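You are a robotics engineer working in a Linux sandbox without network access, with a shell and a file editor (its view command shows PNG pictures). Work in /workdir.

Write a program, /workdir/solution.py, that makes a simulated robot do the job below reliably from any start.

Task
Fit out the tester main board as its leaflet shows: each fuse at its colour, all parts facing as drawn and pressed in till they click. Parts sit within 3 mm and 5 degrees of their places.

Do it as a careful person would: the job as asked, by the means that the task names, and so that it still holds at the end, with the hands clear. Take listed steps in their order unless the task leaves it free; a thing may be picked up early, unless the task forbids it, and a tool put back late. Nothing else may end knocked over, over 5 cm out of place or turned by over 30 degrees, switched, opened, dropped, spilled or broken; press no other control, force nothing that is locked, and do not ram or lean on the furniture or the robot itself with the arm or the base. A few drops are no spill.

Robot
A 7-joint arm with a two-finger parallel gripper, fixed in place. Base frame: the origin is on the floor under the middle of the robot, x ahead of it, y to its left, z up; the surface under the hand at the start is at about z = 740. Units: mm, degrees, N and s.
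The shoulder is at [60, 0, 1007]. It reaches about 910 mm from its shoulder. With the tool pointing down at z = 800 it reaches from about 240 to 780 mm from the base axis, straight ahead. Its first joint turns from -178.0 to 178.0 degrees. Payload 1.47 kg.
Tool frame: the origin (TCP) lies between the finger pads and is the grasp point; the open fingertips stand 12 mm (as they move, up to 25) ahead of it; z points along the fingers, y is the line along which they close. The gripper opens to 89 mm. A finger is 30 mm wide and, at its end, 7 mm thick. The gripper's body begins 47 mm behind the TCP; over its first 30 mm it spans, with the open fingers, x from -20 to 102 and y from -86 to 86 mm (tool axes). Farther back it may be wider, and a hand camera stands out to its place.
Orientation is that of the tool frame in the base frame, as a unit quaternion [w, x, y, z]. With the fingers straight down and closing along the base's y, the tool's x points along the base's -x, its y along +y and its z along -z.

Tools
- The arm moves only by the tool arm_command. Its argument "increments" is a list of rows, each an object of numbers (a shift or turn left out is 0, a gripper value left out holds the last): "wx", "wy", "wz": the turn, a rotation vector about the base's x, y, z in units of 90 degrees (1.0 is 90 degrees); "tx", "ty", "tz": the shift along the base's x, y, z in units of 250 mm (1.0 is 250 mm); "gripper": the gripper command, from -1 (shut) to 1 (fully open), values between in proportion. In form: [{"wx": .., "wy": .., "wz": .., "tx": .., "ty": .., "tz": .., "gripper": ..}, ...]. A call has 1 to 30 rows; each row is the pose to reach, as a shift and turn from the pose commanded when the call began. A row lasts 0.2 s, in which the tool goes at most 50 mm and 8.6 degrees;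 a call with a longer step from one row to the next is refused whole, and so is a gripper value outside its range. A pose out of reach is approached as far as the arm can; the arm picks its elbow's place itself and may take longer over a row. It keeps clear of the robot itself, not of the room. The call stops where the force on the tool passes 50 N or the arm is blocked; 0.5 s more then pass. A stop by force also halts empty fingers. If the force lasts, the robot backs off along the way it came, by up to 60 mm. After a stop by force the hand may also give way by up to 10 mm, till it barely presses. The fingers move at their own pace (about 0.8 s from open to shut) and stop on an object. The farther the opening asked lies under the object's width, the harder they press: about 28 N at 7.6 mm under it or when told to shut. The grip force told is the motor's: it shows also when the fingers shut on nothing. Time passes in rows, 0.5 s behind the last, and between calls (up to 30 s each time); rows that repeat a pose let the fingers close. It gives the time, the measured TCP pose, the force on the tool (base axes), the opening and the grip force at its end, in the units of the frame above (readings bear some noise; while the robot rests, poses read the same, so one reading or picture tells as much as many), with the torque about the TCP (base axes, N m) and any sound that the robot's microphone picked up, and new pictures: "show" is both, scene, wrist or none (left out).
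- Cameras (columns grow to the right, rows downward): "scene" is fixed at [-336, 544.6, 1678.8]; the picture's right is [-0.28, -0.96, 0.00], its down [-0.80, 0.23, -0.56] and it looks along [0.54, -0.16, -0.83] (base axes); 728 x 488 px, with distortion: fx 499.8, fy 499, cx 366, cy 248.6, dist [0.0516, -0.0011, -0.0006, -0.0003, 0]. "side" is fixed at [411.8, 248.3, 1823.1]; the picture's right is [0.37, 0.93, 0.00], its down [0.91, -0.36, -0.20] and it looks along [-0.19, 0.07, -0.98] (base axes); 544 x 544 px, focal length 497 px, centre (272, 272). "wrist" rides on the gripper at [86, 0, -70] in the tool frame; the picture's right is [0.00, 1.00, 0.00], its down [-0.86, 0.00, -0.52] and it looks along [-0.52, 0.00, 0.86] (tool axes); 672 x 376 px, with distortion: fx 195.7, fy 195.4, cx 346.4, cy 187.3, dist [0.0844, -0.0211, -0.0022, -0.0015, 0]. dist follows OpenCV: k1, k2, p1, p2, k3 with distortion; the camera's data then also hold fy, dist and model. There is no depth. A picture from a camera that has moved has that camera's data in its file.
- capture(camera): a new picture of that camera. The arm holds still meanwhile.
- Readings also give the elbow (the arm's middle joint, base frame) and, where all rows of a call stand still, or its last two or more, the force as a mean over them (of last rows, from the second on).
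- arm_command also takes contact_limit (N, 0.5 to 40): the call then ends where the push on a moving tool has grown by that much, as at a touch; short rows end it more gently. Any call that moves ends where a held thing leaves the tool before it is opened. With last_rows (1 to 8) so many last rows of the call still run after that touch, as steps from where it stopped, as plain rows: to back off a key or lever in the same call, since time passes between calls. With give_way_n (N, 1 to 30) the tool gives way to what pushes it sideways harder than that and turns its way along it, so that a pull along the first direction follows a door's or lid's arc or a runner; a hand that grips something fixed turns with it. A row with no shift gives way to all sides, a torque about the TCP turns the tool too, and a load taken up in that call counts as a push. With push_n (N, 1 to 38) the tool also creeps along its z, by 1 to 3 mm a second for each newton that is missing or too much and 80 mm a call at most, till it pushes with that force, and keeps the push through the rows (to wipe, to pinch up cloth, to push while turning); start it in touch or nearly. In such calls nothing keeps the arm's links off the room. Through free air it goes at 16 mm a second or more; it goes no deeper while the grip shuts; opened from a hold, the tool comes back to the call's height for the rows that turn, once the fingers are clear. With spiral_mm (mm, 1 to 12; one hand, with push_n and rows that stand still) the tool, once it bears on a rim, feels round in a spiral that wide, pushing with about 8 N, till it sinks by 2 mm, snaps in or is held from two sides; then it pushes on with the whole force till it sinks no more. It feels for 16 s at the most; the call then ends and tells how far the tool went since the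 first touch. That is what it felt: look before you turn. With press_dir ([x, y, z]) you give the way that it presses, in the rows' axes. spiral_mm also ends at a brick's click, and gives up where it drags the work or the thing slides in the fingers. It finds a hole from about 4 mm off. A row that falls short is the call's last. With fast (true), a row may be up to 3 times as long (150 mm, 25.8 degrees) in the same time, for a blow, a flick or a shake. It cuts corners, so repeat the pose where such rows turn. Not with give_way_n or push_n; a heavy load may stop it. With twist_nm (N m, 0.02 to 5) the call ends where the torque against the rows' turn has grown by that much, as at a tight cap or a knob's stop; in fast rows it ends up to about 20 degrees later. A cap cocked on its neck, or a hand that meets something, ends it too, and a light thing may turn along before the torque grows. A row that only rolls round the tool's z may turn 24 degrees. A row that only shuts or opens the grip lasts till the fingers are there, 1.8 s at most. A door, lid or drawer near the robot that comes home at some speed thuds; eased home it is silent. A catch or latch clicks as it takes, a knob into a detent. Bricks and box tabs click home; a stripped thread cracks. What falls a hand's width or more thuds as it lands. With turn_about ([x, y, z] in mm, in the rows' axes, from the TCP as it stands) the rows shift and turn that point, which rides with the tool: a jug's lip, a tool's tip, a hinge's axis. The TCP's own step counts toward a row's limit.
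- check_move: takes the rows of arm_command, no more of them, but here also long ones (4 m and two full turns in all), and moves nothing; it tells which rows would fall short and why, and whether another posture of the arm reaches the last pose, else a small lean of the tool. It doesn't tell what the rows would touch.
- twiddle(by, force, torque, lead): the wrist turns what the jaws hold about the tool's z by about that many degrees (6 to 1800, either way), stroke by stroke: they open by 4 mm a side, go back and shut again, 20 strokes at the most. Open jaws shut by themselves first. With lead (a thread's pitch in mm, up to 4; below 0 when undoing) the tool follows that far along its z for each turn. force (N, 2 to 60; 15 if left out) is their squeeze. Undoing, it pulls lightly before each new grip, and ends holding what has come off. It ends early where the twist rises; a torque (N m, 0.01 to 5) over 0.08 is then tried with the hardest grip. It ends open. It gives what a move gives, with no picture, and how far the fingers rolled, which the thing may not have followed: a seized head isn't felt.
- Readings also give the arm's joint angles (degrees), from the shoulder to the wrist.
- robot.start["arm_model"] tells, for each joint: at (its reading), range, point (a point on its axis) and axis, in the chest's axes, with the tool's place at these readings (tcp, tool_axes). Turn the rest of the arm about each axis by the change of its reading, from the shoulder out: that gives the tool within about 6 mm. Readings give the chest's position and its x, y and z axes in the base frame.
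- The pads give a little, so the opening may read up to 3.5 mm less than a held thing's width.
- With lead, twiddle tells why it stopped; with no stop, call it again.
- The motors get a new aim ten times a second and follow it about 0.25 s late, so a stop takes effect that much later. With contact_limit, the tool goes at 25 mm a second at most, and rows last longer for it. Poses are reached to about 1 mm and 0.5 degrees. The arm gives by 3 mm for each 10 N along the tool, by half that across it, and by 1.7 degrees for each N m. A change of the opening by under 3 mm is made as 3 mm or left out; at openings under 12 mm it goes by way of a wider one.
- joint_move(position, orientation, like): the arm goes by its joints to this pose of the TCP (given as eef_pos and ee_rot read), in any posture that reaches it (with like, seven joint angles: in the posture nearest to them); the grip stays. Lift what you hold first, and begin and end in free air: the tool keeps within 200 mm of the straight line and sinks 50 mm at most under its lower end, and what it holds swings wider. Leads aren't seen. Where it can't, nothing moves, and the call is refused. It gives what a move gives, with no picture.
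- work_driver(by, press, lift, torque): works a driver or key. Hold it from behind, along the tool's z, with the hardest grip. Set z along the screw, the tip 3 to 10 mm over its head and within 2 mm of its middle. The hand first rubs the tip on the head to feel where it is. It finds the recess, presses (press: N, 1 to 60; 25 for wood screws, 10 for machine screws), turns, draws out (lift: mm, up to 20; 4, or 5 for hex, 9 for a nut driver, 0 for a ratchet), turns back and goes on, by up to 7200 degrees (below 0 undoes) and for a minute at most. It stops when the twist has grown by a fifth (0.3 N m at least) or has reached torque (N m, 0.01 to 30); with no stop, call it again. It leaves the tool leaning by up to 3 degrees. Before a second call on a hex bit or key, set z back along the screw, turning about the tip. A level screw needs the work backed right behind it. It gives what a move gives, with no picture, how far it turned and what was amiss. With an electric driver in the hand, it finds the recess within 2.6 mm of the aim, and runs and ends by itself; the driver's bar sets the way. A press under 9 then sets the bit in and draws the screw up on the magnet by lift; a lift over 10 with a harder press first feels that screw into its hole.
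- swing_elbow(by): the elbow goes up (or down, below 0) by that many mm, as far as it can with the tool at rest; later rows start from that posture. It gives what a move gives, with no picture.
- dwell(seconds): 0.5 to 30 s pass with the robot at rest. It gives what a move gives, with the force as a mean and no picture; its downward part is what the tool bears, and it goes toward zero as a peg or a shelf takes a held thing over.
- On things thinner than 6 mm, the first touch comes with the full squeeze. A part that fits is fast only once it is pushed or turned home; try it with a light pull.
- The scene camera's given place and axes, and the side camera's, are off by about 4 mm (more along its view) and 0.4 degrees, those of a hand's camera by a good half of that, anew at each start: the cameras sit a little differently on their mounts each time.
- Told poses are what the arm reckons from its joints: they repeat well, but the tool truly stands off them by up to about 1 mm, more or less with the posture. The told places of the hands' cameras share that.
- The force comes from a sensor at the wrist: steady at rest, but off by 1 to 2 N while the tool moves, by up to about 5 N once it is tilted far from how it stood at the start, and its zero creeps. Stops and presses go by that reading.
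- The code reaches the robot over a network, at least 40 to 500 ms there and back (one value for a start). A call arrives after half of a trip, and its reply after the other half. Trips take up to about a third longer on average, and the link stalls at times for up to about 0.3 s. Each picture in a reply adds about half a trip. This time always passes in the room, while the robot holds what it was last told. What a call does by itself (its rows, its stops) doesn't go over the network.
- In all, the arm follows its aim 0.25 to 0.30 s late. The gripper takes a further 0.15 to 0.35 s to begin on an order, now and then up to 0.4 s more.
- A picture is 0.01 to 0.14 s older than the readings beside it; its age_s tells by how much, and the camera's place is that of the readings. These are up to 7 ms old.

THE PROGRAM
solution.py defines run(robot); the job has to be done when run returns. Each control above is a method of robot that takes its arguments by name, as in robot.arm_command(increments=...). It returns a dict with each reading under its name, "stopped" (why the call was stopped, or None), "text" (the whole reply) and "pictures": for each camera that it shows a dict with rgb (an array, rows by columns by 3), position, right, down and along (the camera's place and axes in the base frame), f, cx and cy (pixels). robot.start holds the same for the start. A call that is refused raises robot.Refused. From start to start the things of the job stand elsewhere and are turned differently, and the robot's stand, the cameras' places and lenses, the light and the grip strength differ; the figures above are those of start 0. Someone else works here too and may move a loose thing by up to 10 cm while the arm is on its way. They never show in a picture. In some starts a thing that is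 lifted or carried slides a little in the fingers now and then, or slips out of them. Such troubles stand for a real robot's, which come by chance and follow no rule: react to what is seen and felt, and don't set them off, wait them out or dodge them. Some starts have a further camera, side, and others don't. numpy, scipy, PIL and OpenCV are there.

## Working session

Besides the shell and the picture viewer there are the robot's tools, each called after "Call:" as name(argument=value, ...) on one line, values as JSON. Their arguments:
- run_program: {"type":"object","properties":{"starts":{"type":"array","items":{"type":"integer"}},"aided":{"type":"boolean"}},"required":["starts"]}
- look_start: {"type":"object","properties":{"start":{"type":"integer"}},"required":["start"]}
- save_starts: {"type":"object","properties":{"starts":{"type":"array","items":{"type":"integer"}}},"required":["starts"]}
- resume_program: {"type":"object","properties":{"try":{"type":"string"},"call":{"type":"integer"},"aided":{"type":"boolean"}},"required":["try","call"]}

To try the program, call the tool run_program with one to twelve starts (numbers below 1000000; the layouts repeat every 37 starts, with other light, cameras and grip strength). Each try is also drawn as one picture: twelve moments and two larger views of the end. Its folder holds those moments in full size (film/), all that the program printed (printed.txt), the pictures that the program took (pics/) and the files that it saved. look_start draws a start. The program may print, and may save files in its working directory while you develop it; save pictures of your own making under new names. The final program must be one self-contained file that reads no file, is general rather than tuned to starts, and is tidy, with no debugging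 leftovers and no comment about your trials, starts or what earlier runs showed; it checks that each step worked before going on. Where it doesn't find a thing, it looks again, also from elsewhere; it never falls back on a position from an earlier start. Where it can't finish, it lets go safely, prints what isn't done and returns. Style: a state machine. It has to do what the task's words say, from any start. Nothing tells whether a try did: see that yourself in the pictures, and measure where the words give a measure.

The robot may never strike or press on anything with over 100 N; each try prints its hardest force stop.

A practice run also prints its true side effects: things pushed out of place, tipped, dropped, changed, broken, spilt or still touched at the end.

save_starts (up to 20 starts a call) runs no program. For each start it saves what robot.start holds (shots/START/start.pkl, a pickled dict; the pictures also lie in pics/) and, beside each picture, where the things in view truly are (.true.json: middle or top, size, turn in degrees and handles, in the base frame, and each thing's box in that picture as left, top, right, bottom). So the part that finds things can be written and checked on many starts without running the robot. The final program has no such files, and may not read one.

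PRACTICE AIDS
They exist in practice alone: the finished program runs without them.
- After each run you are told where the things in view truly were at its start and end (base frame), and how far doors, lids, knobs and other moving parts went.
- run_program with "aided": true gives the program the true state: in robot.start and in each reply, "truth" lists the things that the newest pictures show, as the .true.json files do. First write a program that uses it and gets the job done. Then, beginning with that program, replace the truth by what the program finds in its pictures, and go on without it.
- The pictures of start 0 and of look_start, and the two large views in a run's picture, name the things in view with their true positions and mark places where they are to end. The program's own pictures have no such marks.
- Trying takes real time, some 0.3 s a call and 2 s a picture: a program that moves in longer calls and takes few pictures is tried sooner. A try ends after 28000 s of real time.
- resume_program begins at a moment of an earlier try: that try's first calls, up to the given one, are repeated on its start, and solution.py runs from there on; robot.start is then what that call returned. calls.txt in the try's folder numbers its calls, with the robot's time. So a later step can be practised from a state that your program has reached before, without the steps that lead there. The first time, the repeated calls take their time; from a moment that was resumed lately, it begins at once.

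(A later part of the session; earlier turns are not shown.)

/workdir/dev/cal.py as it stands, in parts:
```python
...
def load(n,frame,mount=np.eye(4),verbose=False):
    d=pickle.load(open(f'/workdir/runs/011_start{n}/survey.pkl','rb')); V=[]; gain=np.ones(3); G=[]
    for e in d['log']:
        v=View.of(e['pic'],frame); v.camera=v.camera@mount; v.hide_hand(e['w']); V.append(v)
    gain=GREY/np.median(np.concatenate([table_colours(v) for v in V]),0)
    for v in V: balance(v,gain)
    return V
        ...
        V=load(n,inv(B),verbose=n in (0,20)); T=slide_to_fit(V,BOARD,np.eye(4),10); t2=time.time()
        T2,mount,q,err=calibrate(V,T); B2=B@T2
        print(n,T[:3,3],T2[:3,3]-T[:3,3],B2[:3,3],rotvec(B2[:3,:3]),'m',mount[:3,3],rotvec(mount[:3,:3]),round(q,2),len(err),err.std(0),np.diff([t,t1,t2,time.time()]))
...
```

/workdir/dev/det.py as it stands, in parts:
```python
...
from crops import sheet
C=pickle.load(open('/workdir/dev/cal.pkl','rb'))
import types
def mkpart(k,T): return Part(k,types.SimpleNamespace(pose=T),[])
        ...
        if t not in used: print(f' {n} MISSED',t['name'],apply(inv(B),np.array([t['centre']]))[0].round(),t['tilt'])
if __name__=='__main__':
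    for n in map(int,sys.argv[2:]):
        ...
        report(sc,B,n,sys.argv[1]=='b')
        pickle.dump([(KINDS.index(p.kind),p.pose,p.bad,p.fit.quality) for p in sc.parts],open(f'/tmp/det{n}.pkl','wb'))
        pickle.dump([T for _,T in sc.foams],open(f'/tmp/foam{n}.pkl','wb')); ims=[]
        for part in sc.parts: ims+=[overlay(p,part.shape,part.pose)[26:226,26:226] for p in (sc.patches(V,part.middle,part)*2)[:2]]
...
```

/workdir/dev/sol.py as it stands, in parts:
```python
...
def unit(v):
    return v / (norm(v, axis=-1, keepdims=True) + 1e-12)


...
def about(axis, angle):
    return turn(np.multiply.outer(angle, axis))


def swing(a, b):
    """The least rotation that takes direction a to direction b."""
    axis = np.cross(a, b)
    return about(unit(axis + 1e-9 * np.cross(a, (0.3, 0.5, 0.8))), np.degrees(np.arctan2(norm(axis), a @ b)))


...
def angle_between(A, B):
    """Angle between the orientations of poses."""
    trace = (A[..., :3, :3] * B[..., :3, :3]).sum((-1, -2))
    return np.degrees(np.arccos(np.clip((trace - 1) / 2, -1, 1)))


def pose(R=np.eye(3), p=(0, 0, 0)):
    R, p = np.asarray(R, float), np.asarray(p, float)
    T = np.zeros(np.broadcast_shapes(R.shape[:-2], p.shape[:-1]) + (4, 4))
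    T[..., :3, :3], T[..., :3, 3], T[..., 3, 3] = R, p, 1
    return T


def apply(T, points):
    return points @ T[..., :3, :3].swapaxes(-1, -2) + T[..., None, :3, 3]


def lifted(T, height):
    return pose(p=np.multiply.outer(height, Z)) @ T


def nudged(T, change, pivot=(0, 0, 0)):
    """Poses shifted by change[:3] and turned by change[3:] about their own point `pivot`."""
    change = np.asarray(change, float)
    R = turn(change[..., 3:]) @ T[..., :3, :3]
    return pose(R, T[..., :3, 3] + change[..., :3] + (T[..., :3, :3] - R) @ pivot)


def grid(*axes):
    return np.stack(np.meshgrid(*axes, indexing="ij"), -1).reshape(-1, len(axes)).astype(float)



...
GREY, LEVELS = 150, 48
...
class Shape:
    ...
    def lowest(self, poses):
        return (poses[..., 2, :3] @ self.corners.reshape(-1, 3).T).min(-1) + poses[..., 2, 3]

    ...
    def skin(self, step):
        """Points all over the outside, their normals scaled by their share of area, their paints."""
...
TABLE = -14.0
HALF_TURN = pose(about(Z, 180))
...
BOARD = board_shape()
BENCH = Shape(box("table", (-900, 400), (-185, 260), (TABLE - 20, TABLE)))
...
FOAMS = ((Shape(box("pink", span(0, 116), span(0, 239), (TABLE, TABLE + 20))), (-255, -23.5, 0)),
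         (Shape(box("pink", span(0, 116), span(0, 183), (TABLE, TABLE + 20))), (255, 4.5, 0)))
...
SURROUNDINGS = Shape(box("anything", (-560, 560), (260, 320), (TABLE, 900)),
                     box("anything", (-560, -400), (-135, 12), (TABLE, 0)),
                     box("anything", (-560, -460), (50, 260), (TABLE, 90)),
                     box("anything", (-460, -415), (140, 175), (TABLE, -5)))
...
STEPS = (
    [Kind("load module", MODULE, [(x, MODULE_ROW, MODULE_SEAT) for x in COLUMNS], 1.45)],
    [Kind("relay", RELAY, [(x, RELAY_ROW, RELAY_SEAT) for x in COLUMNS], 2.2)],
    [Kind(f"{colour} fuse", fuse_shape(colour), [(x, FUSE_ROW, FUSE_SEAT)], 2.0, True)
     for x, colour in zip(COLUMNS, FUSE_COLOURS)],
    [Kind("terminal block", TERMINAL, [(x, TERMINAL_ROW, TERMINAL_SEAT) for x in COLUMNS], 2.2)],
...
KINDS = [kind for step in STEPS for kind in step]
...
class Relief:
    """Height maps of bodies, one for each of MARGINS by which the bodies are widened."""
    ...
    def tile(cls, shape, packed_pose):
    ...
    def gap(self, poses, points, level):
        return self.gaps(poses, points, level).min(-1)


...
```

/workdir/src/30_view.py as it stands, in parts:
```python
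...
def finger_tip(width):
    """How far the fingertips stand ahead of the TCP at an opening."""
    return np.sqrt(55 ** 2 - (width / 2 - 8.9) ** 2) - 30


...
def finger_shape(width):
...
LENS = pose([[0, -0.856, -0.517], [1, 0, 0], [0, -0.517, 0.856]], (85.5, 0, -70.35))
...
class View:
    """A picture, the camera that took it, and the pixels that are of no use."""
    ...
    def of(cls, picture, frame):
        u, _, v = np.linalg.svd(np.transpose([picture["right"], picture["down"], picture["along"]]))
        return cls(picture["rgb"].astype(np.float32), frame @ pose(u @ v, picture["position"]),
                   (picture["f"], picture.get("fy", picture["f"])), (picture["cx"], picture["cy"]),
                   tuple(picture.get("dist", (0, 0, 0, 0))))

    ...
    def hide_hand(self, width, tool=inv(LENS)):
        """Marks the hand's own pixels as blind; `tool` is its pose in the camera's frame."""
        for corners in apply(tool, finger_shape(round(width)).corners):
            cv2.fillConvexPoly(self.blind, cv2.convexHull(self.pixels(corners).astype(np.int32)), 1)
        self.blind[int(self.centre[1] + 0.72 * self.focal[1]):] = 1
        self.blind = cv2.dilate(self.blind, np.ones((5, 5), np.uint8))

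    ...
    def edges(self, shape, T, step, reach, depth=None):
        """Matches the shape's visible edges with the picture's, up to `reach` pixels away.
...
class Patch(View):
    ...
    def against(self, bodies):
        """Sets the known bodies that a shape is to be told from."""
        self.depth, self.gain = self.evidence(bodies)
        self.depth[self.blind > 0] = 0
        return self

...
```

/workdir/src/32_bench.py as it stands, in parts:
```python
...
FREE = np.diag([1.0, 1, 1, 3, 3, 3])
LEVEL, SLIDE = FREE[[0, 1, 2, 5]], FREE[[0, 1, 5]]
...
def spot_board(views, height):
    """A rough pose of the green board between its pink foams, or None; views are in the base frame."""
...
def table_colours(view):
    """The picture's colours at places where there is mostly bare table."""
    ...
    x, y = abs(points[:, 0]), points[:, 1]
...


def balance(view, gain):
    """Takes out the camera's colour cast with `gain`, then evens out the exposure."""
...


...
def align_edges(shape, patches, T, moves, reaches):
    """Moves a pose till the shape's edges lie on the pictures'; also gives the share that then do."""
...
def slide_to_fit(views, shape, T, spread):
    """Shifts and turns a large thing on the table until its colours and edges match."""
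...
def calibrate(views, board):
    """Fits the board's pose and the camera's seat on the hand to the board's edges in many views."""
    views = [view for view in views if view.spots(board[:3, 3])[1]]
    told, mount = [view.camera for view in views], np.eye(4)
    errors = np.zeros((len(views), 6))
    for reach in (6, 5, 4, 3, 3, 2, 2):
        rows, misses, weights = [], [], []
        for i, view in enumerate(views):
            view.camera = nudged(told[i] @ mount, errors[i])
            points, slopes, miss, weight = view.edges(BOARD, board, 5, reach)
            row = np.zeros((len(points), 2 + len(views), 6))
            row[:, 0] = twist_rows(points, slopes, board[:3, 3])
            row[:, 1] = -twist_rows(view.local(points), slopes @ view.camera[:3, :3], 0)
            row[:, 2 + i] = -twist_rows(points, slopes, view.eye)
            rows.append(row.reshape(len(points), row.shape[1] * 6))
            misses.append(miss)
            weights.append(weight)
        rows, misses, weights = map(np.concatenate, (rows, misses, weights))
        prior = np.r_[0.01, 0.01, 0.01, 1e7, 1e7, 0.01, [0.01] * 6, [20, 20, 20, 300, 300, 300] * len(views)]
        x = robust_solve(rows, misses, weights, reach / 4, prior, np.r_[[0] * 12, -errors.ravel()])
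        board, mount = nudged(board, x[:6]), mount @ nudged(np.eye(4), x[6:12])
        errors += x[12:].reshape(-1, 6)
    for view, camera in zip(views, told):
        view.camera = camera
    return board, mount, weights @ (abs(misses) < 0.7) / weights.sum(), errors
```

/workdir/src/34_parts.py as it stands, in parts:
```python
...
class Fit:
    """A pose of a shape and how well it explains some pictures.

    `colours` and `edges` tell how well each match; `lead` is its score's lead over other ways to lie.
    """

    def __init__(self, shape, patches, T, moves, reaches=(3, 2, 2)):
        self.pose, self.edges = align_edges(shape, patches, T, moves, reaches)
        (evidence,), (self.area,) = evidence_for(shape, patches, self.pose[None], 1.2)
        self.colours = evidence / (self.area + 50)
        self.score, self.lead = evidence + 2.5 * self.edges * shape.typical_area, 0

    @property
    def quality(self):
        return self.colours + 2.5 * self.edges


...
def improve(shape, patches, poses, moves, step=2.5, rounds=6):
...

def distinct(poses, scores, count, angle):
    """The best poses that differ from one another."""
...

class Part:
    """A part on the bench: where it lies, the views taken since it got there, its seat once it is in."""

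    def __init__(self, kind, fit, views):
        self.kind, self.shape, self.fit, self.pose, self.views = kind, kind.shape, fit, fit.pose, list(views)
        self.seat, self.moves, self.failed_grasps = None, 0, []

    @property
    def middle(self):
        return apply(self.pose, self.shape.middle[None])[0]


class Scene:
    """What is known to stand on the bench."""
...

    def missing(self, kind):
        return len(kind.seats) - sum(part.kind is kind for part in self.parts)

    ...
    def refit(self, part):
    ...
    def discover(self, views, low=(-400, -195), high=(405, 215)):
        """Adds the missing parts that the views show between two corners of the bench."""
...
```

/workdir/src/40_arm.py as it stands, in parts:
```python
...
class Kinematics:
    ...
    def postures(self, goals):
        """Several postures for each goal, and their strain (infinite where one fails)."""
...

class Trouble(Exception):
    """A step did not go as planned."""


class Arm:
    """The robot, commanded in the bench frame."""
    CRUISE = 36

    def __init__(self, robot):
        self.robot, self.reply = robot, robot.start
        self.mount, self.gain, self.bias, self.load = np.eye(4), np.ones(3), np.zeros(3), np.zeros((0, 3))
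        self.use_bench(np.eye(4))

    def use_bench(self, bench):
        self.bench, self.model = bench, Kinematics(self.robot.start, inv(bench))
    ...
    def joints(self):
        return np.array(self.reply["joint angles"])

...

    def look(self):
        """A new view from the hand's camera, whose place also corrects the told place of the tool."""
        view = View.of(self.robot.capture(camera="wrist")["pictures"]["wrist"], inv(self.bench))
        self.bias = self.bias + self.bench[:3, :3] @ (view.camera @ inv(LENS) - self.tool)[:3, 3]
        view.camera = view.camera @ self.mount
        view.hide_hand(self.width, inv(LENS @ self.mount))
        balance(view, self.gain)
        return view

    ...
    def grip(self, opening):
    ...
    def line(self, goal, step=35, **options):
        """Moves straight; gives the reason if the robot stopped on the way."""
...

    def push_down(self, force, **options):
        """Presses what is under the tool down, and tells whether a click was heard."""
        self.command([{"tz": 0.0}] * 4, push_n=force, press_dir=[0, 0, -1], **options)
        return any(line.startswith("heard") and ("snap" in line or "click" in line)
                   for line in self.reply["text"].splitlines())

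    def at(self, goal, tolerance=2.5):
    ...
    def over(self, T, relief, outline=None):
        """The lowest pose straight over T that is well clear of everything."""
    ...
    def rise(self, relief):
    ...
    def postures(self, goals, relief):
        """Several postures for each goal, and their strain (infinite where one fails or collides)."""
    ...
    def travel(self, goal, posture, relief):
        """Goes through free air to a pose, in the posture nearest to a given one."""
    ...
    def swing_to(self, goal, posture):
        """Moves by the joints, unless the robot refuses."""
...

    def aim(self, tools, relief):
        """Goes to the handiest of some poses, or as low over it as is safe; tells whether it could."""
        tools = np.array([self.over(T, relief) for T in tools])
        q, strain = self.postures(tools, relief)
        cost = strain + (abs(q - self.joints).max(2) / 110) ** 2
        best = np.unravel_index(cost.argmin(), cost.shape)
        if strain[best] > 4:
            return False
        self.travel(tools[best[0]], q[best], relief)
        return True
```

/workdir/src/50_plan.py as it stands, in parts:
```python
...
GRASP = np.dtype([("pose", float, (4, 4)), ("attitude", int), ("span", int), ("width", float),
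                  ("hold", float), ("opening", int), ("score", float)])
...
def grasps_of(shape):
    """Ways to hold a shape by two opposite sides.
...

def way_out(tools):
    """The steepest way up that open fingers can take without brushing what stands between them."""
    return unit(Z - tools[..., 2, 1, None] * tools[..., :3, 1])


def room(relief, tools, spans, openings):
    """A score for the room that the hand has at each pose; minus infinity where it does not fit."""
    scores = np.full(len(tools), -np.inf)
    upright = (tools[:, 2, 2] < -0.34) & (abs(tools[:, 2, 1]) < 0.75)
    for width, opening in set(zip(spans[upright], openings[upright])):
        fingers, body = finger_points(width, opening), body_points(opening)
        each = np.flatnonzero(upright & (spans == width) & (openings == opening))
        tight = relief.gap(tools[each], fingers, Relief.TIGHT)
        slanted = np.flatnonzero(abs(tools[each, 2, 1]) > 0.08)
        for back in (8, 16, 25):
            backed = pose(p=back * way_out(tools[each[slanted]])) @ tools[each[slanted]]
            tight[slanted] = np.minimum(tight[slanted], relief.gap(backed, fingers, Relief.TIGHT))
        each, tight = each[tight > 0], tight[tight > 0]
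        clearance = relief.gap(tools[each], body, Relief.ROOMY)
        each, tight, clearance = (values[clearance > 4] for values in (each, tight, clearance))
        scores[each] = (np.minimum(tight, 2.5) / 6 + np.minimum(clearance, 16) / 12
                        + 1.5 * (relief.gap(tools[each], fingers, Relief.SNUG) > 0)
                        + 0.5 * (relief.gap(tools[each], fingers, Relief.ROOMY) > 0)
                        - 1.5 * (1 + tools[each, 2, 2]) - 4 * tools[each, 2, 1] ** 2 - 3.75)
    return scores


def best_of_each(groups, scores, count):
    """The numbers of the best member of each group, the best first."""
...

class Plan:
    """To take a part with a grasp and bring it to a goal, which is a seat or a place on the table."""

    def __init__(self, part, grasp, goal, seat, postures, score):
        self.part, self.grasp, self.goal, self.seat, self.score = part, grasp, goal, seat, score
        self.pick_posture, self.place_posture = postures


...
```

```bash
cd /workdir; python3 - <<'E'
import re
def sub(f,a,b,n=1):
    s=open(f).read(); assert a in s,(f,a); open(f,'w').write(s.replace(a,b,n))
P='src/50_plan.py'
s=open(P).read()
head=s[:s.index('class Plan:')]
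head=head.replace('''                        - 1.5 * (1 + tools[each, 2, 2]) - 4 * tools[each, 2, 1] ** 2 - 3.75)''','''                        - 3.5 * (1.1 + tools[each, 2, 2]) ** 2 - 4 * tools[each, 2, 1] ** 2 - 3.7)''')
body='''def resting(shape, down):
    """The pose of a shape on the table over the origin, with one of its directions pointing down."""
    T = pose(swing(np.array(down), -Z)) @ pose(p=-shape.middle)
    return lifted(T, TABLE - shape.lowest(T))


def on_bare_table(T, grasps, play):
    return grasps["score"] + room(Relief([]), T @ grasps["pose"], grasps["span"], grasps["span"] + play)


@lru_cache(None)
def sequels(shape, down):
    """The best grasps on a resting shape among those that come from near its top."""
    grasps = grasps_of(shape)
    scores = on_bare_table(resting(shape, down), grasps, 14) - 5 * grasps["pose"][:, 2, 2]
    return grasps[best_of_each(grasps["attitude"], scores, 4)]


class Plan:
    """To take a part with a grasp and bring it to a goal, which is a seat or a place on the table."""

    def __init__(self, part, grasp, goal, seat, postures, score=0):
        self.part, self.grasp, self.goal, self.seat, self.score = part, grasp.copy(), goal, seat, score
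        self.pick_posture, self.place_posture = postures


class Planner:
    """Finds ways to move one part; one that is in the way has to leave its place."""
    RELEASE = 8

    def __init__(self, arm, scene, part, in_the_way=False):
        self.arm, self.scene, self.part, self.shape, self.in_the_way = arm, scene, part, part.shape, in_the_way
        self.relief = arm.relief(scene.bodies(part))
        self.picks, self.postures = np.zeros(0, GRASP), {}

    def handiness(self, tools, spans, openings):
        """The room for the hand at some poses, less a rough cost of stretching or folding the arm."""
        reach = norm(tools[:, :3, 3] - 250 * tools[:, :3, 2] - self.arm.model.shoulder, axis=1)
        return room(self.relief, tools, spans, openings) - (np.maximum(abs(reach - 470) - 180, 0) / 70) ** 2

    def skewed(self, grasps, skew):
        """Grasps turned about the vertical, which take the part by its edges."""
        grasps["pose"] = inv(self.part.pose) @ nudged(self.part.pose, (0, 0, 0, 0, 0, skew), self.shape.middle) @ grasps["pose"]
        across = inv(grasps["pose"])[:, 1] @ np.c_[self.shape.corners.reshape(-1, 3), np.ones(8 * len(self.shape.low))].T
        grasps["span"], grasps["width"] = np.minimum(4 * np.ceil(abs(across).max(1) / 2), 74), np.nan
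        return grasps

    def find_picks(self, skew=0):
        """Lists the grasps that the arm can take on the part where it lies, and a posture for each attitude."""
        grasps = grasps_of(self.shape).copy()
        if skew:
            grasps = self.skewed(grasps[grasps["hold"] > 7], skew)
        tools, fits = self.part.pose @ grasps["pose"], np.full(len(grasps), -np.inf)
        for play, cost in ((14, 0), (8, 0.6), (4, 1.6)):
            tight = np.flatnonzero(fits < -1.2 - cost)
            score = self.handiness(tools[tight], grasps["span"][tight], grasps["span"][tight] + play) - cost
            better = tight[score > fits[tight]]
            fits[better], grasps["opening"][better] = score[score > fits[tight]], grasps["span"][better] + play
        grasps["score"] += fits
        for failed in self.part.failed_grasps:
            grasps["score"] -= 2 * np.exp(-(angle_between(tools, failed) / 25) ** 2)
        leaders = best_of_each(grasps["attitude"], grasps["score"], 90)
        cost = np.full(grasps["attitude"].max() + 1, np.inf)
        if len(leaders):
            q, strain = self.arm.postures(tools[leaders], self.relief)
            cost[grasps["attitude"][leaders]] = strain.min(1)
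            self.postures = dict(zip(grasps["attitude"][leaders], q[np.arange(len(q)), strain.argmin(1)]))
        grasps["score"] -= cost[grasps["attitude"]]
        self.picks = grasps[np.isfinite(grasps["score"])]
        return self

    def holding(self, plan):
        """Leaves only the grasp that the hand has on the part."""
        self.picks, self.postures = np.array([plan.grasp]), {plan.grasp["attitude"]: plan.pick_posture}
        return self

    def best(self, grasps, goals, scores, groups, seat=None):
        """The best plan among pairs of a grasp and a goal, once the room and the reach there count."""
        tools = goals @ grasps["pose"]
        scores = scores + self.handiness(tools, grasps["span"], grasps["span"] + self.RELEASE)
        leaders = best_of_each(groups, scores, 36)
        if len(leaders):
            q, strain = self.arm.postures(tools[leaders], self.relief)
            first = np.array([self.postures[attitude] for attitude in grasps["attitude"][leaders]])
            total = scores[leaders, None] - strain - (abs(q - first[:, None]).max(2) / 250) ** 2
            i, j = np.unravel_index(total.argmax(), total.shape)
            if np.isfinite(total[i, j]):
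                return Plan(self.part, grasps[leaders[i]], goals[leaders[i]], seat, (first[i], q[i, j]), total[i, j])

    def insertion(self, seat):
        """A plan that takes the part straight to a seat."""
        firm = self.picks[(self.picks["hold"] > 5.5) & (self.picks["score"] > self.picks["score"].max() - 6)]
        turns = [np.eye(4), HALF_TURN][:1 + self.part.kind.reversible]
        grasps, flip = np.tile(firm, len(turns)), np.repeat(np.arange(len(turns)), len(firm))
        scores = grasps["score"] + np.minimum(grasps["hold"] - 10, 0) / 4
        return self.best(grasps, (seat @ turns)[flip], scores, 2 * grasps["attitude"] + flip, seat)

    def spots(self):
        """Places on the bare table, well apart, and a score for each."""
        free = cv2.distanceTransform((self.relief.height[0] < TABLE + 1).astype(np.uint8), cv2.DIST_L2, 5)
        places = grid(np.arange(-375, 361, 5), np.arange(-145, 181, 5))
        clear, way = free[tuple((places - Relief.CORNER).astype(int).T)], norm(places - self.part.middle[:2], axis=1)
        reach = norm(places - self.arm.model.shoulder[:2], axis=1)
        brink = np.minimum(places[:, 1] - BENCH.bounds[0, 1], BENCH.bounds[1, 0] - places[:, 0])
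        scores = (np.minimum(clear - 40, 0) / 12 + np.minimum(brink - 60, 0) / 25 - way / 700
                  - (np.maximum(abs(reach - 470) - 120, 0) / 120) ** 2 - 3 * (self.in_the_way & (way < 70)))
        scores[(clear < self.shape.size.max() / 2 + 6) | (places[:, 1] > 50) & (abs(places[:, 0]) < 280)] = -np.inf
        chosen = []
        while len(chosen) < 7 and np.isfinite(scores.max()):
            chosen.append((places[scores.argmax()], scores.max()))
            scores[norm(places - chosen[-1][0], axis=1) < 70] = -np.inf
        return chosen

    def parking(self, downs, cost=0):
        """A plan that sets the part down, handy to take up again, with one of some directions pointing down."""
        options, spots = [], self.spots()
        for down in map(tuple, downs):
            rest, again = resting(self.shape, down), sequels(self.shape, down)
            picks = best_of_each(self.picks["attitude"], on_bare_table(rest, self.picks, self.RELEASE), 8)
            goals = [(pose(about(Z, yaw), (*place, 0)) @ rest, worth) for place, worth in spots for yaw in range(0, 360, 30)]
            if len(picks) and goals:
                tools = np.concatenate([goal @ again["pose"] for goal, _ in goals])
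                spans = np.tile(again["span"], len(goals))
                later = self.handiness(tools, spans, spans + 14).reshape(len(goals), -1).max(1)
                later = np.maximum(later - max(later.max(), -3), -5)
                options += [(i, goal, worth + bonus) for i in picks for (goal, worth), bonus in zip(goals, later)]
        if options:
            each, goals, worth = map(np.array, zip(*options))
            lottery = 0.6 * np.random.default_rng(self.part.moves).random(len(each))
            return self.best(self.picks[each], goals, self.picks["score"][each] + worth + lottery - cost, np.arange(len(each)))

    def shifting(self, cost=0):
        """A plan that sets the part down elsewhere, the same way up."""
        return self.parking([-self.part.pose[2, :3]], cost)

    def turns_left(self, down):
        """How often a part that rests with a direction pointing down has to be set down anew."""
        return 1.0 * (abs(down[..., 1]) < 0.7) if self.part.kind.reversible else np.round(down[..., 2] + 1)

    def idling(self):
        """The cost of a move that turns the part no nearer to its seat."""
        return 0 if self.in_the_way else 3 + 1.5 * self.part.moves

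    def plan(self, seats):
        """The best plan with the listed grasps, counting each further handling against it; None if there is none."""
        if not len(self.picks):
            return None
        plans, now = [], self.turns_left(-self.part.pose[2, :3])
        for plan in filter(None, map(self.insertion, seats)):
            plans.append(plan)
            if plan.score > 1.5:
                return plan
        rests = self.shape.rests[abs(self.shape.rests).max(1) > 0.97]
        turns = self.turns_left(rests) + 0.25 * (abs(rests[:, 0]) > 0.5)
        for left in np.unique(turns):
            cost = 1.5 + 2.5 * (left - np.clip(now - 1, 0, left)) + (left >= now) * self.idling()
            if all(plan.score < self.picks["score"].max() - cost for plan in plans):
                plans += filter(None, [self.parking(rests[turns == left], cost)])
        return best_plan(plans)

    def fetching(self):
        """The best plan that takes the part askew, to set it down where it is handier."""
        return best_plan(self.find_picks(skew).shifting(6 + self.idling()) for skew in (-40, -20, 20, 40))


def best_plan(plans):
    return max(filter(None, plans), key=lambda plan: plan.score, default=None)
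'''
open(P,'w').write(head+body)
A='src/40_arm.py'
sub(A,'CRUISE = 36','CRUISE = 48')
sub(A,'self.mount, self.gain, self.bias, self.load = np.eye(4), np.ones(3), np.zeros(3), np.zeros((0, 3))','self.mount, self.gain, self.bias, self.load = np.eye(4), None, np.zeros(3), np.zeros((0, 3))')
sub(A,'''    @property
    def tool(self):''','''    def relief(self, bodies):
        """All that the arm has to keep clear of, given the bodies on the bench."""
        return Relief(bodies + [(SURROUNDINGS, np.eye(4)), self.column])

    @property
    def tool(self):''')
sub(A,'''    def look(self):
''','''    def look(self, fingers_hidden=True):
''')
sub(A,'''        view.hide_hand(self.width, inv(LENS @ self.mount))
        balance(view, self.gain)
''','''        view.hide_hand(self.width if fingers_hidden else None, inv(LENS @ self.mount))
        if self.gain is not None:
            balance(view, self.gain)
''')
sub(A,'''    def aim(self, tools, relief):''','''    def aim(self, tools, relief, costs=0):''')
sub(A,'''        cost = strain + (abs(q - self.joints).max(2) / 110) ** 2
''','''        cost = strain + (abs(q - self.joints).max(2) / 110) ** 2 + np.reshape(costs, (-1, 1))
''')
sub('src/30_view.py','''        for corners in apply(tool, finger_shape(round(width)).corners):
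''','''        for corners in apply(tool, finger_shape(round(width)).corners) if width is not None else ():
''')
sub('src/34_parts.py','''    def missing(self, kind):''','''    def free_seats(self, kind):
        return [seat for seat in kind.seats if not any(part.seat is seat for part in self.parts)]

    def open_seats(self, part):
        """The free seats for a part on which no other part lies."""
        others = Relief([(other.shape, other.pose) for other in self.loose() if other is not part])
        return [seat for seat in self.free_seats(part.kind) if others.gap(seat, part.shape.skin(4.5)[0], Relief.SNUG) > 0]

    def missing(self, kind):''')
E
cat > dev/pl.py <<'E'
from det import *
class FakeRobot:
    def __init__(s,n): s.start=pickle.load(open(f'/workdir/shots/{n}/start.pkl','rb'))
def world(n):
    arm=Arm(FakeRobot(n)); arm.use_bench(C[n][0]); sc=Scene(); sc.foams=[(S,T) for (S,_),T in zip(FOAMS,pickle.load(open(f'/tmp/foam{n}.pkl','rb')))]
    sc.parts=[mkpart(KINDS[k],T) for k,T,bad,q in pickle.load(open(f'/tmp/det{n}.pkl','rb'))]; return arm,sc
def desc(p):
    g=p.grasp; a=p.part.pose@g['pose']; b=p.goal@g['pose']; lean=lambda T:f"{np.degrees(np.arccos(-T[2,2]))*np.sign(T[2,0]+1e-6):.0f}"
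    return f"{'SKEW ' if np.isnan(g['width']) else ''}{'xyz'[abs(g['pose'][:3,1]).argmax()]} h{g['hold']:.0f} +{g['opening']-g['span']} {lean(a)}>{lean(b)} s{p.score:.1f} "+('IN' if p.seat is not None else f"park{p.goal[:2,3].round().astype(int).tolist()} up{p.goal[2,:3].round().astype(int).tolist()}".replace(' ',''))
if __name__=='__main__':
    for n in map(int,sys.argv[2:]):
        arm,sc=world(n); t=time.time(); moves=0; job=Job.__new__(Job); job.arm,job.scene=arm,sc
        for step in STEPS:
            for it in range(30):
                due=[p for p in sc.loose() if p.kind in step]
                if not due: break
                plan=job.next_plan(due)
                if not plan: [sc.parts.remove(p) for p in due]; print(n,'STUCK',[(p.kind.name,p.middle.round(),p.pose[2,:3].round(1)) for p in due]); continue
                p=plan.part; p.moves+=1
                if plan.score<float(sys.argv[1]): print(n,p.kind.name[-8:],p.middle.round().astype(int),p.pose[2,:3].round(1),desc(plan))
                p.pose,p.seat=plan.goal,plan.seat; moves+=1; sc.parts.remove(p); sc.parts.insert(0,p)
        print(n,'moves',moves,'time',round(time.time()-t),flush=True)
E
cat > src/60_job.py <<'E'


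# ---------------------------------------------------------------- the job

BOARD_HEIGHT = 754
TABLE_VIEWS = [((side * x, y, 205), 20 * (-1) ** (x // 120), 25)
               for side, y in ((1, -120), (-1, 30)) for x in range(-360, 361, 120)]
BOARD_VIEWS = [((-60, 0, 165), 90, 0), ((-60, -130, 200), 0, 45), ((60, -130, 200), 0, 45),
               ((60, 0, 165), -90, 0), ((0, 40, 170), 0, 0)]
IN_HAND = np.diag([1, 0.2, 1, 0.4, 3, 0.4])


def viewpoint(eye, yaw, lean):
    """The tool's pose that has the camera at `eye`; at yaw 0 that is on the leaflet's side of the hand."""
    R = about(Z, yaw) @ about(X, lean) @ about(Z, -90) @ np.diag([-1, 1, -1])
    return pose(R, eye - R @ LENS[:3, 3])


def close_viewpoints(point):
    """Poses of the tool from which the camera sees a point from near by."""
    tools = np.array([viewpoint(point, yaw, lean) for yaw in range(0, 360, 30) for lean in (-10, 15, 40)])
    rays = 140 * unit(np.array([(side, -0.15, 1) for side in (-0.45, 0.45)])) @ LENS[:3, :3].T
    return np.concatenate([tools @ pose(p=-ray) for ray in rays])


def on_board(part):
    return abs(part.middle[0]) < 150 and -92 < part.middle[1] < 120


def beside(part, others):
    return any(other is not part and norm(other.middle - part.middle) < 75 for other in others)


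class Job:
    """The state machine: each state is a method that gives the next state."""
    MOST_TROUBLES, MOST_SURVEYS, MOST_MOVES = 40, 8, 8

    def __init__(self, robot):
        self.robot, self.arm, self.scene = robot, Arm(robot), Scene()
        self.steps, self.suspects = list(STEPS), []
        self.plan = self.way_back = None
        self.troubles = self.setbacks = self.surveys = self.tries = self.checks = 0
        self.surveyed = self.holding = False

    def run(self):
        state = self.find_board
        while state:
            try:
                state = state()
            except (Trouble, self.robot.Refused) as trouble:
                print(f"{state.__name__}: {trouble}")
                self.troubles, self.setbacks = self.troubles + 1, self.setbacks + 1
                state = self.recover if self.troubles < self.MOST_TROUBLES + 3 else None
        undone = [f"{len(seats)} {kind.name}" for kind in KINDS if (seats := self.scene.free_seats(kind))]
        print("Not fitted: " + ", ".join(undone) if undone else "All parts are fitted.")

    # ------------------------------------------------------------ looking

    def relief(self):
        return self.arm.relief(self.scene.bodies(*[self.plan.part] if self.holding else []))

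    def tour(self, stations, shift=(0, 0, 0)):
        """Views from some stations, or from as near to each as the arm gets."""
        views, relief, pulls = [], self.relief(), np.arange(-90, 240, 30)
        self.arm.rise(relief)
        self.arm.grip(89)
        for eye, yaw, lean in stations:
            inward = unit((self.arm.model.shoulder - eye) * (1, 1, 0))
            if self.arm.aim(viewpoint(np.add(eye, shift) + np.outer(pulls, inward), yaw, lean), relief, abs(pulls) / 25):
                views.append(self.arm.look())
        return views

    def circle(self, point, count=3):
        """Close views of a point from different sides."""
        views, relief, tools = [], self.relief(), close_viewpoints(point)
        self.arm.rise(relief)
        self.arm.grip(89)
        while len(views) < count and len(tools) and self.arm.aim(tools, relief):
            views.append(self.arm.look())
            tools = tools[unit((tools @ LENS)[:, :3, 3] - point) @ unit(views[-1].eye - point) < 0.8]
        return views

    def find_board(self):
        """Finds the board roughly in the first pictures, else in more that the hand takes all round."""
        views = [View.of(picture, np.eye(4)) for picture in self.robot.start["pictures"].values()]
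        start, axis = self.arm.tool, self.arm.model.shoulder * (1, 1, 0)
        for angle in (0, 30, -30, 60, -60, 90, -90):
            if angle:
                goal = pose(about(Z, angle), axis) @ pose(p=-axis) @ start
                self.arm.swing_to(goal, np.add(self.robot.start["joint angles"], angle * np.eye(7)[0]))
                views.append(self.arm.look())
            board = spot_board(views, BOARD_HEIGHT)
            if board is not None:
                self.arm.use_bench(board)
                return self.survey
        print("The board was not found.")

    def settle_frames(self, views):
        """Fixes the colour balance, the camera's seat and the bench frame from the first views."""
        gain = GREY / np.median(np.concatenate([table_colours(view) for view in views]), 0)
        for view in views:
            balance(view, gain)
        board, mount, agreement = calibrate(views, slide_to_fit(views, BOARD, np.eye(4), 10))
        self.arm.use_bench(self.arm.bench @ board)
        if agreement < 0.6:
            raise Trouble("the board does not show clearly")
        self.arm.gain, self.arm.mount = gain, mount
        for view in views:
            view.camera = inv(board) @ view.camera @ mount

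    def survey(self):
        """Looks over the whole bench, each time from other places, and lists the loose things anew."""
        self.surveys += 1
        if self.surveys > self.MOST_SURVEYS:
            return self.finish
        shift = about(Z, 137 * self.surveys) @ (35, 0, -15) * (self.surveys > 1)
        views = self.tour(TABLE_VIEWS + BOARD_VIEWS, shift)
        if self.arm.gain is None:
            self.settle_frames(views)
        self.scene.start_over(views)
        self.surveyed, self.setbacks, self.suspects = True, 0, []
        return self.choose

    def examine(self):
        """Looks closely at a place where things may not be as they were thought to be."""
        point = self.suspects.pop()
        self.scene.revise(self.circle(point), point)
        return self.choose

    # ------------------------------------------------------------ deciding

    def next_plan(self, due):
        """The first good plan for the parts on the board and those that are due, else the best one."""
        loose = [part for part in self.scene.loose() if part.moves < self.MOST_MOVES]
        seats = {part: self.scene.open_seats(part) for part in due}
        planners = [Planner(self.arm, self.scene, part, True) for part in loose if on_board(part)]
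        planners += [Planner(self.arm, self.scene, part) for part in loose if seats.get(part) and not on_board(part)]
        best = None
        for planner in planners:
            best = best_plan([best, planner.find_picks().plan(seats.get(planner.part, []))])
            if best and best.score > -1.5:
                return best
        if not best or best.score < -6:
            neighbours = [part for part in loose if part.moves < 2 and beside(part, [each.part for each in planners])]
            best = best_plan([best] + [planner.fetching() for planner in planners] + [
                Planner(self.arm, self.scene, part, True).find_picks().shifting(8) for part in neighbours])
        return best

    def choose(self):
        """Picks the next thing to do, going by the leaflet's steps."""
        if self.troubles >= self.MOST_TROUBLES:
            return self.finish
        if self.suspects:
            return self.examine
        lost = any(self.scene.missing(kind) > 0 for step in self.steps for kind in step)
        if lost and not self.surveyed or self.setbacks >= 3:
            return self.survey
        while self.steps and not any(map(self.scene.free_seats, self.steps[0])):
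            self.steps.pop(0)
        if not self.steps:
            return self.check
        self.plan = self.next_plan([part for part in self.scene.loose() if part.kind in self.steps[0]])
        if not self.plan:
            self.tries += 1
            if self.tries < 3:
                return self.survey
            self.steps, self.tries = self.steps[1:], 0
        elif self.plan.part.doubtful:
            self.suspects.append(self.plan.part.middle)
            self.plan.part.examined = True
        else:
            return self.approach
        return self.choose

    # ------------------------------------------------------------ handling a part

    def approach(self):
        """Goes over the part and makes sure that it still lies there."""
        arm, part, grasp, relief = self.arm, self.plan.part, self.plan.grasp, self.relief()
        part.failed_grasps.append(part.pose @ grasp["pose"])
        arm.rise(relief)
        arm.grip(grasp["opening"])
        arm.travel(arm.over(backed(part.pose @ grasp["pose"]), relief), self.plan.pick_posture, relief)
        before = part.pose
        if not self.scene.confirm(part, arm.look()):
            self.suspects.append(part.middle)
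            part.failed_grasps.pop()
            self.setbacks += 0.5
            return self.choose
        if norm((part.pose - before)[:3, 3]) > 2.5 or angle_between(part.pose, before) > 6:
            part.failed_grasps.pop()
            return self.choose
        return self.pick

    def pick(self):
        arm, part, grasp = self.arm, self.plan.part, self.plan.grasp
        tool = part.pose @ grasp["pose"]
        if arm.ease_to(tool, 4) > 2.5:
            raise Trouble(f"the fingers met something on their way to the {part.kind.name}")
        arm.grip(0)
        if arm.width < 4:
            raise Trouble(f"the fingers missed the {part.kind.name}")
        grasp["pose"] = inv(part.pose) @ arm.tool
        self.way_back = Plan(part, grasp, part.pose, None, (arm.joints, arm.joints))
        self.holding, self.surveyed, self.tries, part.moves = True, False, 0, part.moves + 1
        arm.load = apply(inv(grasp["pose"]), part.shape.skin(4.5)[0])
        if arm.line(backed(arm.tool), 12):
            raise Trouble(f"the {part.kind.name} did not come up")
        if abs(arm.width - grasp["width"] + 0.3) < 2 or np.isnan(grasp["width"]):
            return self.carry
        grasp["width"] = np.nan
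        self.plan = Planner(arm, self.scene, part).holding(self.plan).shifting() or self.way_back
        return self.carry

    def carry(self):
        plan, relief = self.plan, self.relief()
        self.arm.travel(self.arm.over(backed(plan.goal @ plan.grasp["pose"]), relief), plan.place_posture, relief)
        return self.set_down if np.isnan(plan.grasp["width"]) or plan is self.way_back else self.align

    def align(self):
        """Sees how the part sits in the fingers and, over a seat, just where the board is."""
        arm, plan, part = self.arm, self.plan, self.plan.part
        view, tool = arm.look(fingers_hidden=False), arm.tool
        bodies = self.scene.bodies(part) + [(finger_shape(round(arm.width)), tool)]
        expected = tool @ inv(plan.grasp["pose"])
        fit = fit_in_hand(part.kind, view, bodies, expected, IN_HAND @ np.kron(np.eye(2), tool[:3, :3].T))
        if fit.quality < 0.7 * part.kind.believable:
            raise Trouble(f"the {part.kind.name} does not show in the fingers")
        grasp = inv(fit.pose) @ tool
        slid = norm((grasp - plan.grasp["pose"])[:3, 3]) > 3 or angle_between(grasp, plan.grasp["pose"]) > 7
        plan.grasp["pose"], arm.load = grasp, apply(inv(grasp), part.shape.skin(4.5)[0])
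        if slid:
            self.tries += 1
            planner = Planner(arm, self.scene, part, True).holding(plan)
            self.plan = self.tries < 4 and planner.plan([] if plan.seat is None else [plan.seat]) or self.way_back
            return self.carry
        if plan.seat is None:
            return self.set_down
        patch = view.patch(plan.seat[:3, 3], 100, 1.2).against(bodies + [(part.shape, fit.pose)])
        self.offset = align_edges(BOARD, [patch], np.eye(4), FREE[:2], (2, 2))[0]
        return self.insert

    def insert(self):
        arm, plan, part = self.arm, self.plan, self.plan.part
        home = self.offset @ plan.goal @ plan.grasp["pose"]
        if arm.ease_to(lifted(home, 2.5 - part.shape.bounds[0, 2]), 4, Z) > 4:
            raise Trouble(f"something is in the way of the {part.kind.name}")
        clicked = arm.push_down(25, spiral_mm=3)
        if clicked or (arm.tool - home)[2, 3] < 3:
            self.release()
            if not clicked:
                return self.press
            part.seat, self.setbacks = plan.seat, 0
            return self.choose
        self.tries += 1
        if self.tries > 2:
            raise Trouble(f"the {part.kind.name} does not go in")
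        if arm.line(lifted(arm.tool, 30), 12):
            raise Trouble(f"the {part.kind.name} did not come up")
        return self.align

    def press(self):
        """Presses a part home with the shut fingers."""
        arm, part, seat, relief = self.arm, self.plan.part, self.plan.seat, self.relief()
        arm.grip(0)
        top = seat[:3, 3] + (part.shape.bounds[1, 2] + finger_tip(0)) * Z
        arm.aim(np.array([pose(about(Z, yaw) @ np.diag([-1, 1, -1]), top) for yaw in (0, 180)]), relief)
        goal = pose(arm.tool[:3, :3], top)
        arm.ease_to(goal, 4)
        clicked = arm.push_down(30)
        if clicked or arm.at(goal, 1.5):
            part.seat = seat
        else:
            self.suspects.append(part.middle)
        arm.line(lifted(arm.tool, 30), 12)
        return self.choose

    def set_down(self):
        plan = self.plan
        left = self.arm.ease_to(lifted(plan.goal @ plan.grasp["pose"], -4), 3)
        if left > 12 and plan is not self.way_back:
            raise Trouble(f"something is in the way of the {plan.part.kind.name}")
        self.release()
        if np.isnan(plan.grasp["width"]) or plan is self.way_back:
            self.suspects.append(plan.part.middle)
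        return self.choose

    def release(self):
        """Lets go of the part at the plan's goal and draws the hand away."""
        arm, plan = self.arm, self.plan
        arm.grip(max(plan.grasp["span"], arm.width) + Planner.RELEASE)
        self.holding, self.tries, arm.load = False, 0, arm.load[:0]
        self.scene.put(plan.part, plan.goal)
        if arm.line(backed(arm.tool), 8) or arm.rise(self.relief()):
            raise Trouble("stopped while drawing the hand away")

    def recover(self):
        """Takes a held part back to where it lay; otherwise draws the hand away, to look at the place."""
        arm, place = self.arm, self.arm.tool[:3, 3] * (1, 1, 0)
        if self.holding and arm.width > 4:
            self.suspects.append(self.plan.goal[:3, 3])
            if self.plan is not self.way_back:
                self.plan = self.way_back
                return self.carry
            arm.ease_to(lifted(arm.tool, TABLE - arm.tool[2, 3]), 3)
        if self.holding:
            self.scene.parts.remove(self.plan.part)
        self.holding, arm.load = False, arm.load[:0]
        if arm.width > 4:
            arm.grip(arm.width + 6)
        arm.line(backed(arm.tool), 8)
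        if not self.surveys or self.arm.gain is None:
            return self.survey
        self.suspects.append(place)
        return self.choose

    # ------------------------------------------------------------ ending

    def check(self):
        """Looks the board over; parts that do not show in their seats count as loose again."""
        self.checks += 1
        views = self.tour(BOARD_VIEWS)
        wrong = [part for part in self.scene.parts if part.seat is not None and not self.scene.in_seat(part, views)]
        for part in wrong:
            print(f"A {part.kind.name} does not sit right.")
            part.seat = None
            self.suspects.append(part.middle)
        self.steps = list(STEPS)
        return self.choose if wrong and self.checks < 3 else self.finish

    def finish(self):
        """Takes the open hand well clear of the board."""
        self.arm.rise(self.relief())
        self.arm.grip(89)
        self.arm.line(lifted(self.arm.tool, max(0, 150 - self.arm.tool[2, 3])))


def run(robot):
    Job(robot).run()
E
python3 - <<'E'
def sub(f,a,b,n=1):
    s=open(f).read(); assert a in s,(f,a); open(f,'w').write(s.replace(a,b,n))
import os; os.chdir('/workdir')
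s=open('src/50_plan.py').read()
a=s.index('def way_out'); b=s.index('def room')
way=s[a:b]; open('src/50_plan.py','w').write(s[:a]+s[b:])
sub('src/40_arm.py','class Trouble',way+'''def backed(tools, distance=25):
    return pose(p=distance * way_out(tools)) @ tools


class Trouble''')
sub('src/50_plan.py','''            backed = pose(p=back * way_out(tools[each[slanted]])) @ tools[each[slanted]]
            tight[slanted] = np.minimum(tight[slanted], relief.gap(backed, fingers, Relief.TIGHT))
''','''            on_the_way = relief.gap(backed(tools[each[slanted]], back), fingers, Relief.TIGHT)
            tight[slanted] = np.minimum(tight[slanted], on_the_way)
''')
sub('src/40_arm.py','''    def push_down(''','''    def ease_to(self, goal, force, way=None):
        """Comes down on a pose, along the fingers' way out unless told another, till it touches with a force.

        Gives the distance that is left.
        """
        entry = backed(goal) if way is None else pose(p=12 * way) @ goal
        if entry[2, 3] > self.tool[2, 3] - 3 or not self.line(entry, contact_limit=force + 2):
            self.line(goal, 6, contact_limit=force)
        return norm((goal - self.tool)[:3, 3])

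    def push_down(''')
sub('src/32_bench.py','weights.sum(), errors','weights.sum()')
P='src/34_parts.py'
sub(P,'''class Part:''','''def fit_in_hand(kind, view, bodies, expected, moves):
    """The best fit of a held part: where it is expected, slid along the pads, or back to front."""
    shape = kind.shape
    patches = [view.patch(apply(expected, shape.middle[None])[0], 42, 2).against(bodies)]
    seeds = np.array([expected] * 3 + [expected @ HALF_TURN] * 2 * (not kind.reversible))
    others = distinct(*improve(shape, patches, seeds, 3 * moves, 2.5, 8), 3, 8)
    fits = [Fit(shape, patches, T, moves) for T in (expected, *others)]
    fits[0].score *= 1.1
    return max(fits, key=lambda fit: fit.score)


class Part:''')
sub(P,'''        self.seat, self.moves, self.failed_grasps = None, 0, []
''','''        self.seat, self.moves, self.failed_grasps, self.examined = None, 0, [], False

    @property
    def doubtful(self):
        return not self.examined and (self.fit.lead < 250 or self.fit.quality < 1.3 * self.kind.believable)
''')
s=open(P).read().rstrip()+'''

    def start_over(self, views):
        """Finds the foams and all loose parts anew."""
        self.foams = [(shape, slide_to_fit(views, shape, T, 14)) for shape, T in self.foams]
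        self.parts = [part for part in self.parts if part.seat is not None]
        self.discover(views)

    def revise(self, views, point):
        """Refits or drops the loose parts near a point, and finds those that have come there."""
        for part in self.loose():
            if norm((part.middle - point)[:2]) < 60 and len(self.patches(views, part.middle, part)) > 1:
                part.views = views + [view for view in part.views if self.shows(part, views)]
                self.refit(part)
                if part.fit.quality < 1.3 * part.kind.believable:
                    self.parts.remove(part)
        known = len(self.parts)
        self.discover(views, np.maximum(point[:2] - 130, (-400, -195)), np.minimum(point[:2] + 130, (405, 215)))
        for part in self.parts[known:] + [part for part in self.parts if norm((part.middle - point)[:2]) < 30]:
            part.examined = norm((part.middle - point)[:2]) < 60

    def shows(self, part, views):
        """Whether some views show a part just where it is thought to be."""
        fit = Fit(part.shape, self.patches(views, part.middle, part), part.pose, FREE)
        return fit.quality > part.kind.believable and norm((fit.pose - part.pose)[:3, 3]) < 2

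    def confirm(self, part, view):
        """Whether one view shows a part about where it is thought to be; if so, corrects its place."""
        patches = self.patches([view], part.middle, part)
        if not patches:
            return False
        slid = improve(part.shape, patches, part.pose[None], 2 * SLIDE)[0][0]
        fits = [Fit(part.shape, patches, T, SLIDE) for T in (part.pose, slid)]
        fit = fits[int(fits[1].score > 1.1 * fits[0].score)]
        if fit.quality > part.kind.believable:
            part.pose, part.views = fit.pose, part.views + [view]
        return fit.quality > part.kind.believable

    def put(self, part, T):
        """Notes that a part has been moved; it then comes first in the list."""
        part.pose, part.views, part.failed_grasps, part.examined = T, [], [], True
        self.parts.insert(0, self.parts.pop(self.parts.index(part)))

    def in_seat(self, part, views):
        patches = self.patches(views, part.middle, part)
        fit, reversed_fit = (Fit(part.shape, patches, T, FREE) for T in (part.pose, part.pose @ HALF_TURN))
        return fit.quality > 0.6 * part.kind.believable and reversed_fit.score < 1.2 * fit.score
'''
open(P,'w').write(s)
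sub('dev/cal.py','T2,mount,q,err=calibrate(V,T)','T2,mount,q=calibrate(V,T); err=np.zeros((1,6))')
E
cd dev; export OMP_NUM_THREADS=1 OPENBLAS_NUM_THREADS=1; python3 build.py; python3 pl.py -4 1 2 4 6 9 10 > /tmp/pl1.txt 2>&1 & python3 pl.py -4 0 12 13 20 21 24 > /tmp/pl2.txt 2>&1; wait; cat /tmp/pl1.txt /tmp/pl2.txt | cut -c1-170 | head -70
```

```text
1 relay [-153   36    6] [-0.3  0.9 -0.2] x h11 +14 20>15 s-4.3 park[-92,-130]up[0,1,0]
1 nge fuse [-275  -46   11] [-0. -0.  1.] y h16 +14 0>0 s-4.3 park[-105,-130]up[0,0,1]
1 relay [-335  -82   -3] [ 0.  1. -0.] z h5 +14 8>8 s-7.0 park[27,-130]up[0,1,0]
1 relay [-252  150   -3] [-0.  1. -0.] SKEW x h9 +8 37>37 s-9.1 park[34,-141]up[0,1,0]
1 red fuse [-340 -124  -11] [-0.  -1.   0.1] z h6 +14 3>3 s-4.3 park[-157,-121]up[0,-1,0]
1 moves 32 time 39
2 d module [   8 -129    2] [-1.   0.  -0.1] y h11 +14 -12>-12 s-4.6 park[167,-119]up[-1,0,0]
2 relay [-176   31   -3] [-0.  1. -0.] x h12 +14 -15>-15 s-4.5 park[-131,-124]up[0,1,0]
2 low fuse [-170  -21   -9] [0. 1. 0.] SKEW z h7 +14 -8>-8 s-9.2 park[-351,-68]up[0,1,0]
2 ntroller [-244  171   -5] [0. 0. 1.] SKEW x h7 +4 38>38 s-11.1 park[-155,-125]up[0,0,1]
2 moves 30 time 29
4 relay [-351   79   -3] [-0.  1. -0.] SKEW x h15 +14 30>30 s-6.0 park[-142,-125]up[0,1,0]
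4 relay [-298  156   -3] [-0.  1. -0.] SKEW x h19 +14 22>22 s-6.5 park[-161,-136]up[0,1,0]
4 ntroller [-184  -33   -5] [ 0. -0. -1.] y h7 +14 0>0 s-5.1 park[-355,-125]up[0,0,-1]
4 moves 34 time 39
6 relay [-351  103   -3] [-0.  1. -0.] x h18 +14 30>30 s-4.7 park[-89,-141]up[0,1,0]
6 moves 32 time 34
9 low fuse [-178  -66  -11] [-0.   1.   0.1] z h6 +14 3>3 s-4.8 park[-159,-127]up[0,1,0]
9 low fuse [-155 -125  -11] [0.  1.  0.1] x h10 +14 4>4 s-4.5 park[-159,-127]up[0,1,0]
9 low fuse [-155 -125  -11] [0.  1.  0.1] x h6 +14 49>-37 s-4.4 IN
9 moves 32 time 29
10 d module [185 101   6] [ 0.8 -0.4 -0.4] y h5 +8 22>-19 s-8.6 park[333,-131]up[1,0,0]
10 relay [-267  133   -3] [ 0.  1. -0.] SKEW x h15 +14 23>23 s-5.5 park[-46,-124]up[0,1,0]
10 al block [339 -24  -7] [-0.  1. -0.] z h13 +14 0>0 s-4.7 park[346,-120]up[0,1,0]
10 al block [267 177  -7] [ 0.  1. -0.] SKEW x h15 +14 -8>-8 s-5.1 park[335,-123]up[0,1,0]
10 moves 33 time 37
0 relay [-340  -62   -3] [-0.  1. -0.] x h9 +8 -30>-30 s-5.6 park[-133,-130]up[0,1,0]
0 nge fuse [-336 -123  -10] [ 0. -1.  0.] x h6 +8 3>3 s-4.0 park[-89,-130]up[0,-1,0]
0 al block [  -6 -109   -7] [-0.  1. -0.] x h8 +14 -8>-8 s-4.9 park[70,-133]up[0,1,0]
0 moves 32 time 31
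12 ntroller [-90  95   8] [ 0.9 -0.4  0.3] z h5 +14 35>-38 s-5.0 park[-154,-123]up[0,-1,0]
12 moves 31 time 40
13 al block [337 -56  -6] [-0.  1. -0.] z h12 +14 -2>0 s-5.1 park[340,-114]up[0,1,0]
13 moves 32 time 28
20 d module [179  12  -2] [ 0.  1. -0.] x h5 +14 -21>-21 s-4.9 park[279,-127]up[0,1,0]
20 relay [-272  176   -3] [-0.  1. -0.] SKEW x h11 +14 38>38 s-6.8 park[-155,-112]up[0,1,0]
20 relay [-333   62   -3] [-0.  1. -0.] z h6 +14 23>23 s-7.5 park[-166,-131]up[0,1,0]
20 moves 33 time 36
21 d module [180  45  -2] [ 0.  1. -0.] x h9 +14 -9>-9 s-4.2 park[167,-126]up[0,1,0]
21 moves 27 time 22
24 relay [-316   55   -3] [-0.  1. -0.] SKEW x h7 +14 -15>-15 s-6.1 park[-334,56]up[0,1,0]
24 relay [-168   -1    2] [-0.3  1.  -0. ] z h6 +14 -6>-23 s-6.5 park[-334,-114]up[0,1,0]
24 relay [-165   67   -3] [-0.  1. -0.] SKEW x h8 +14 8>8 s-8.2 park[-353,45]up[0,1,0]
24 red fuse [-316  -14  -11] [ 0.  -1.   0.1] z h5 +14 3>3 s-4.5 park[-343,-11]up[0,-1,0]
24 al block [166  73  -7] [0. 1. 0.] x h5 +4 -15>-15 s-9.1 park[176,-120]up[0,1,0]
24 moves 33 time 53
```

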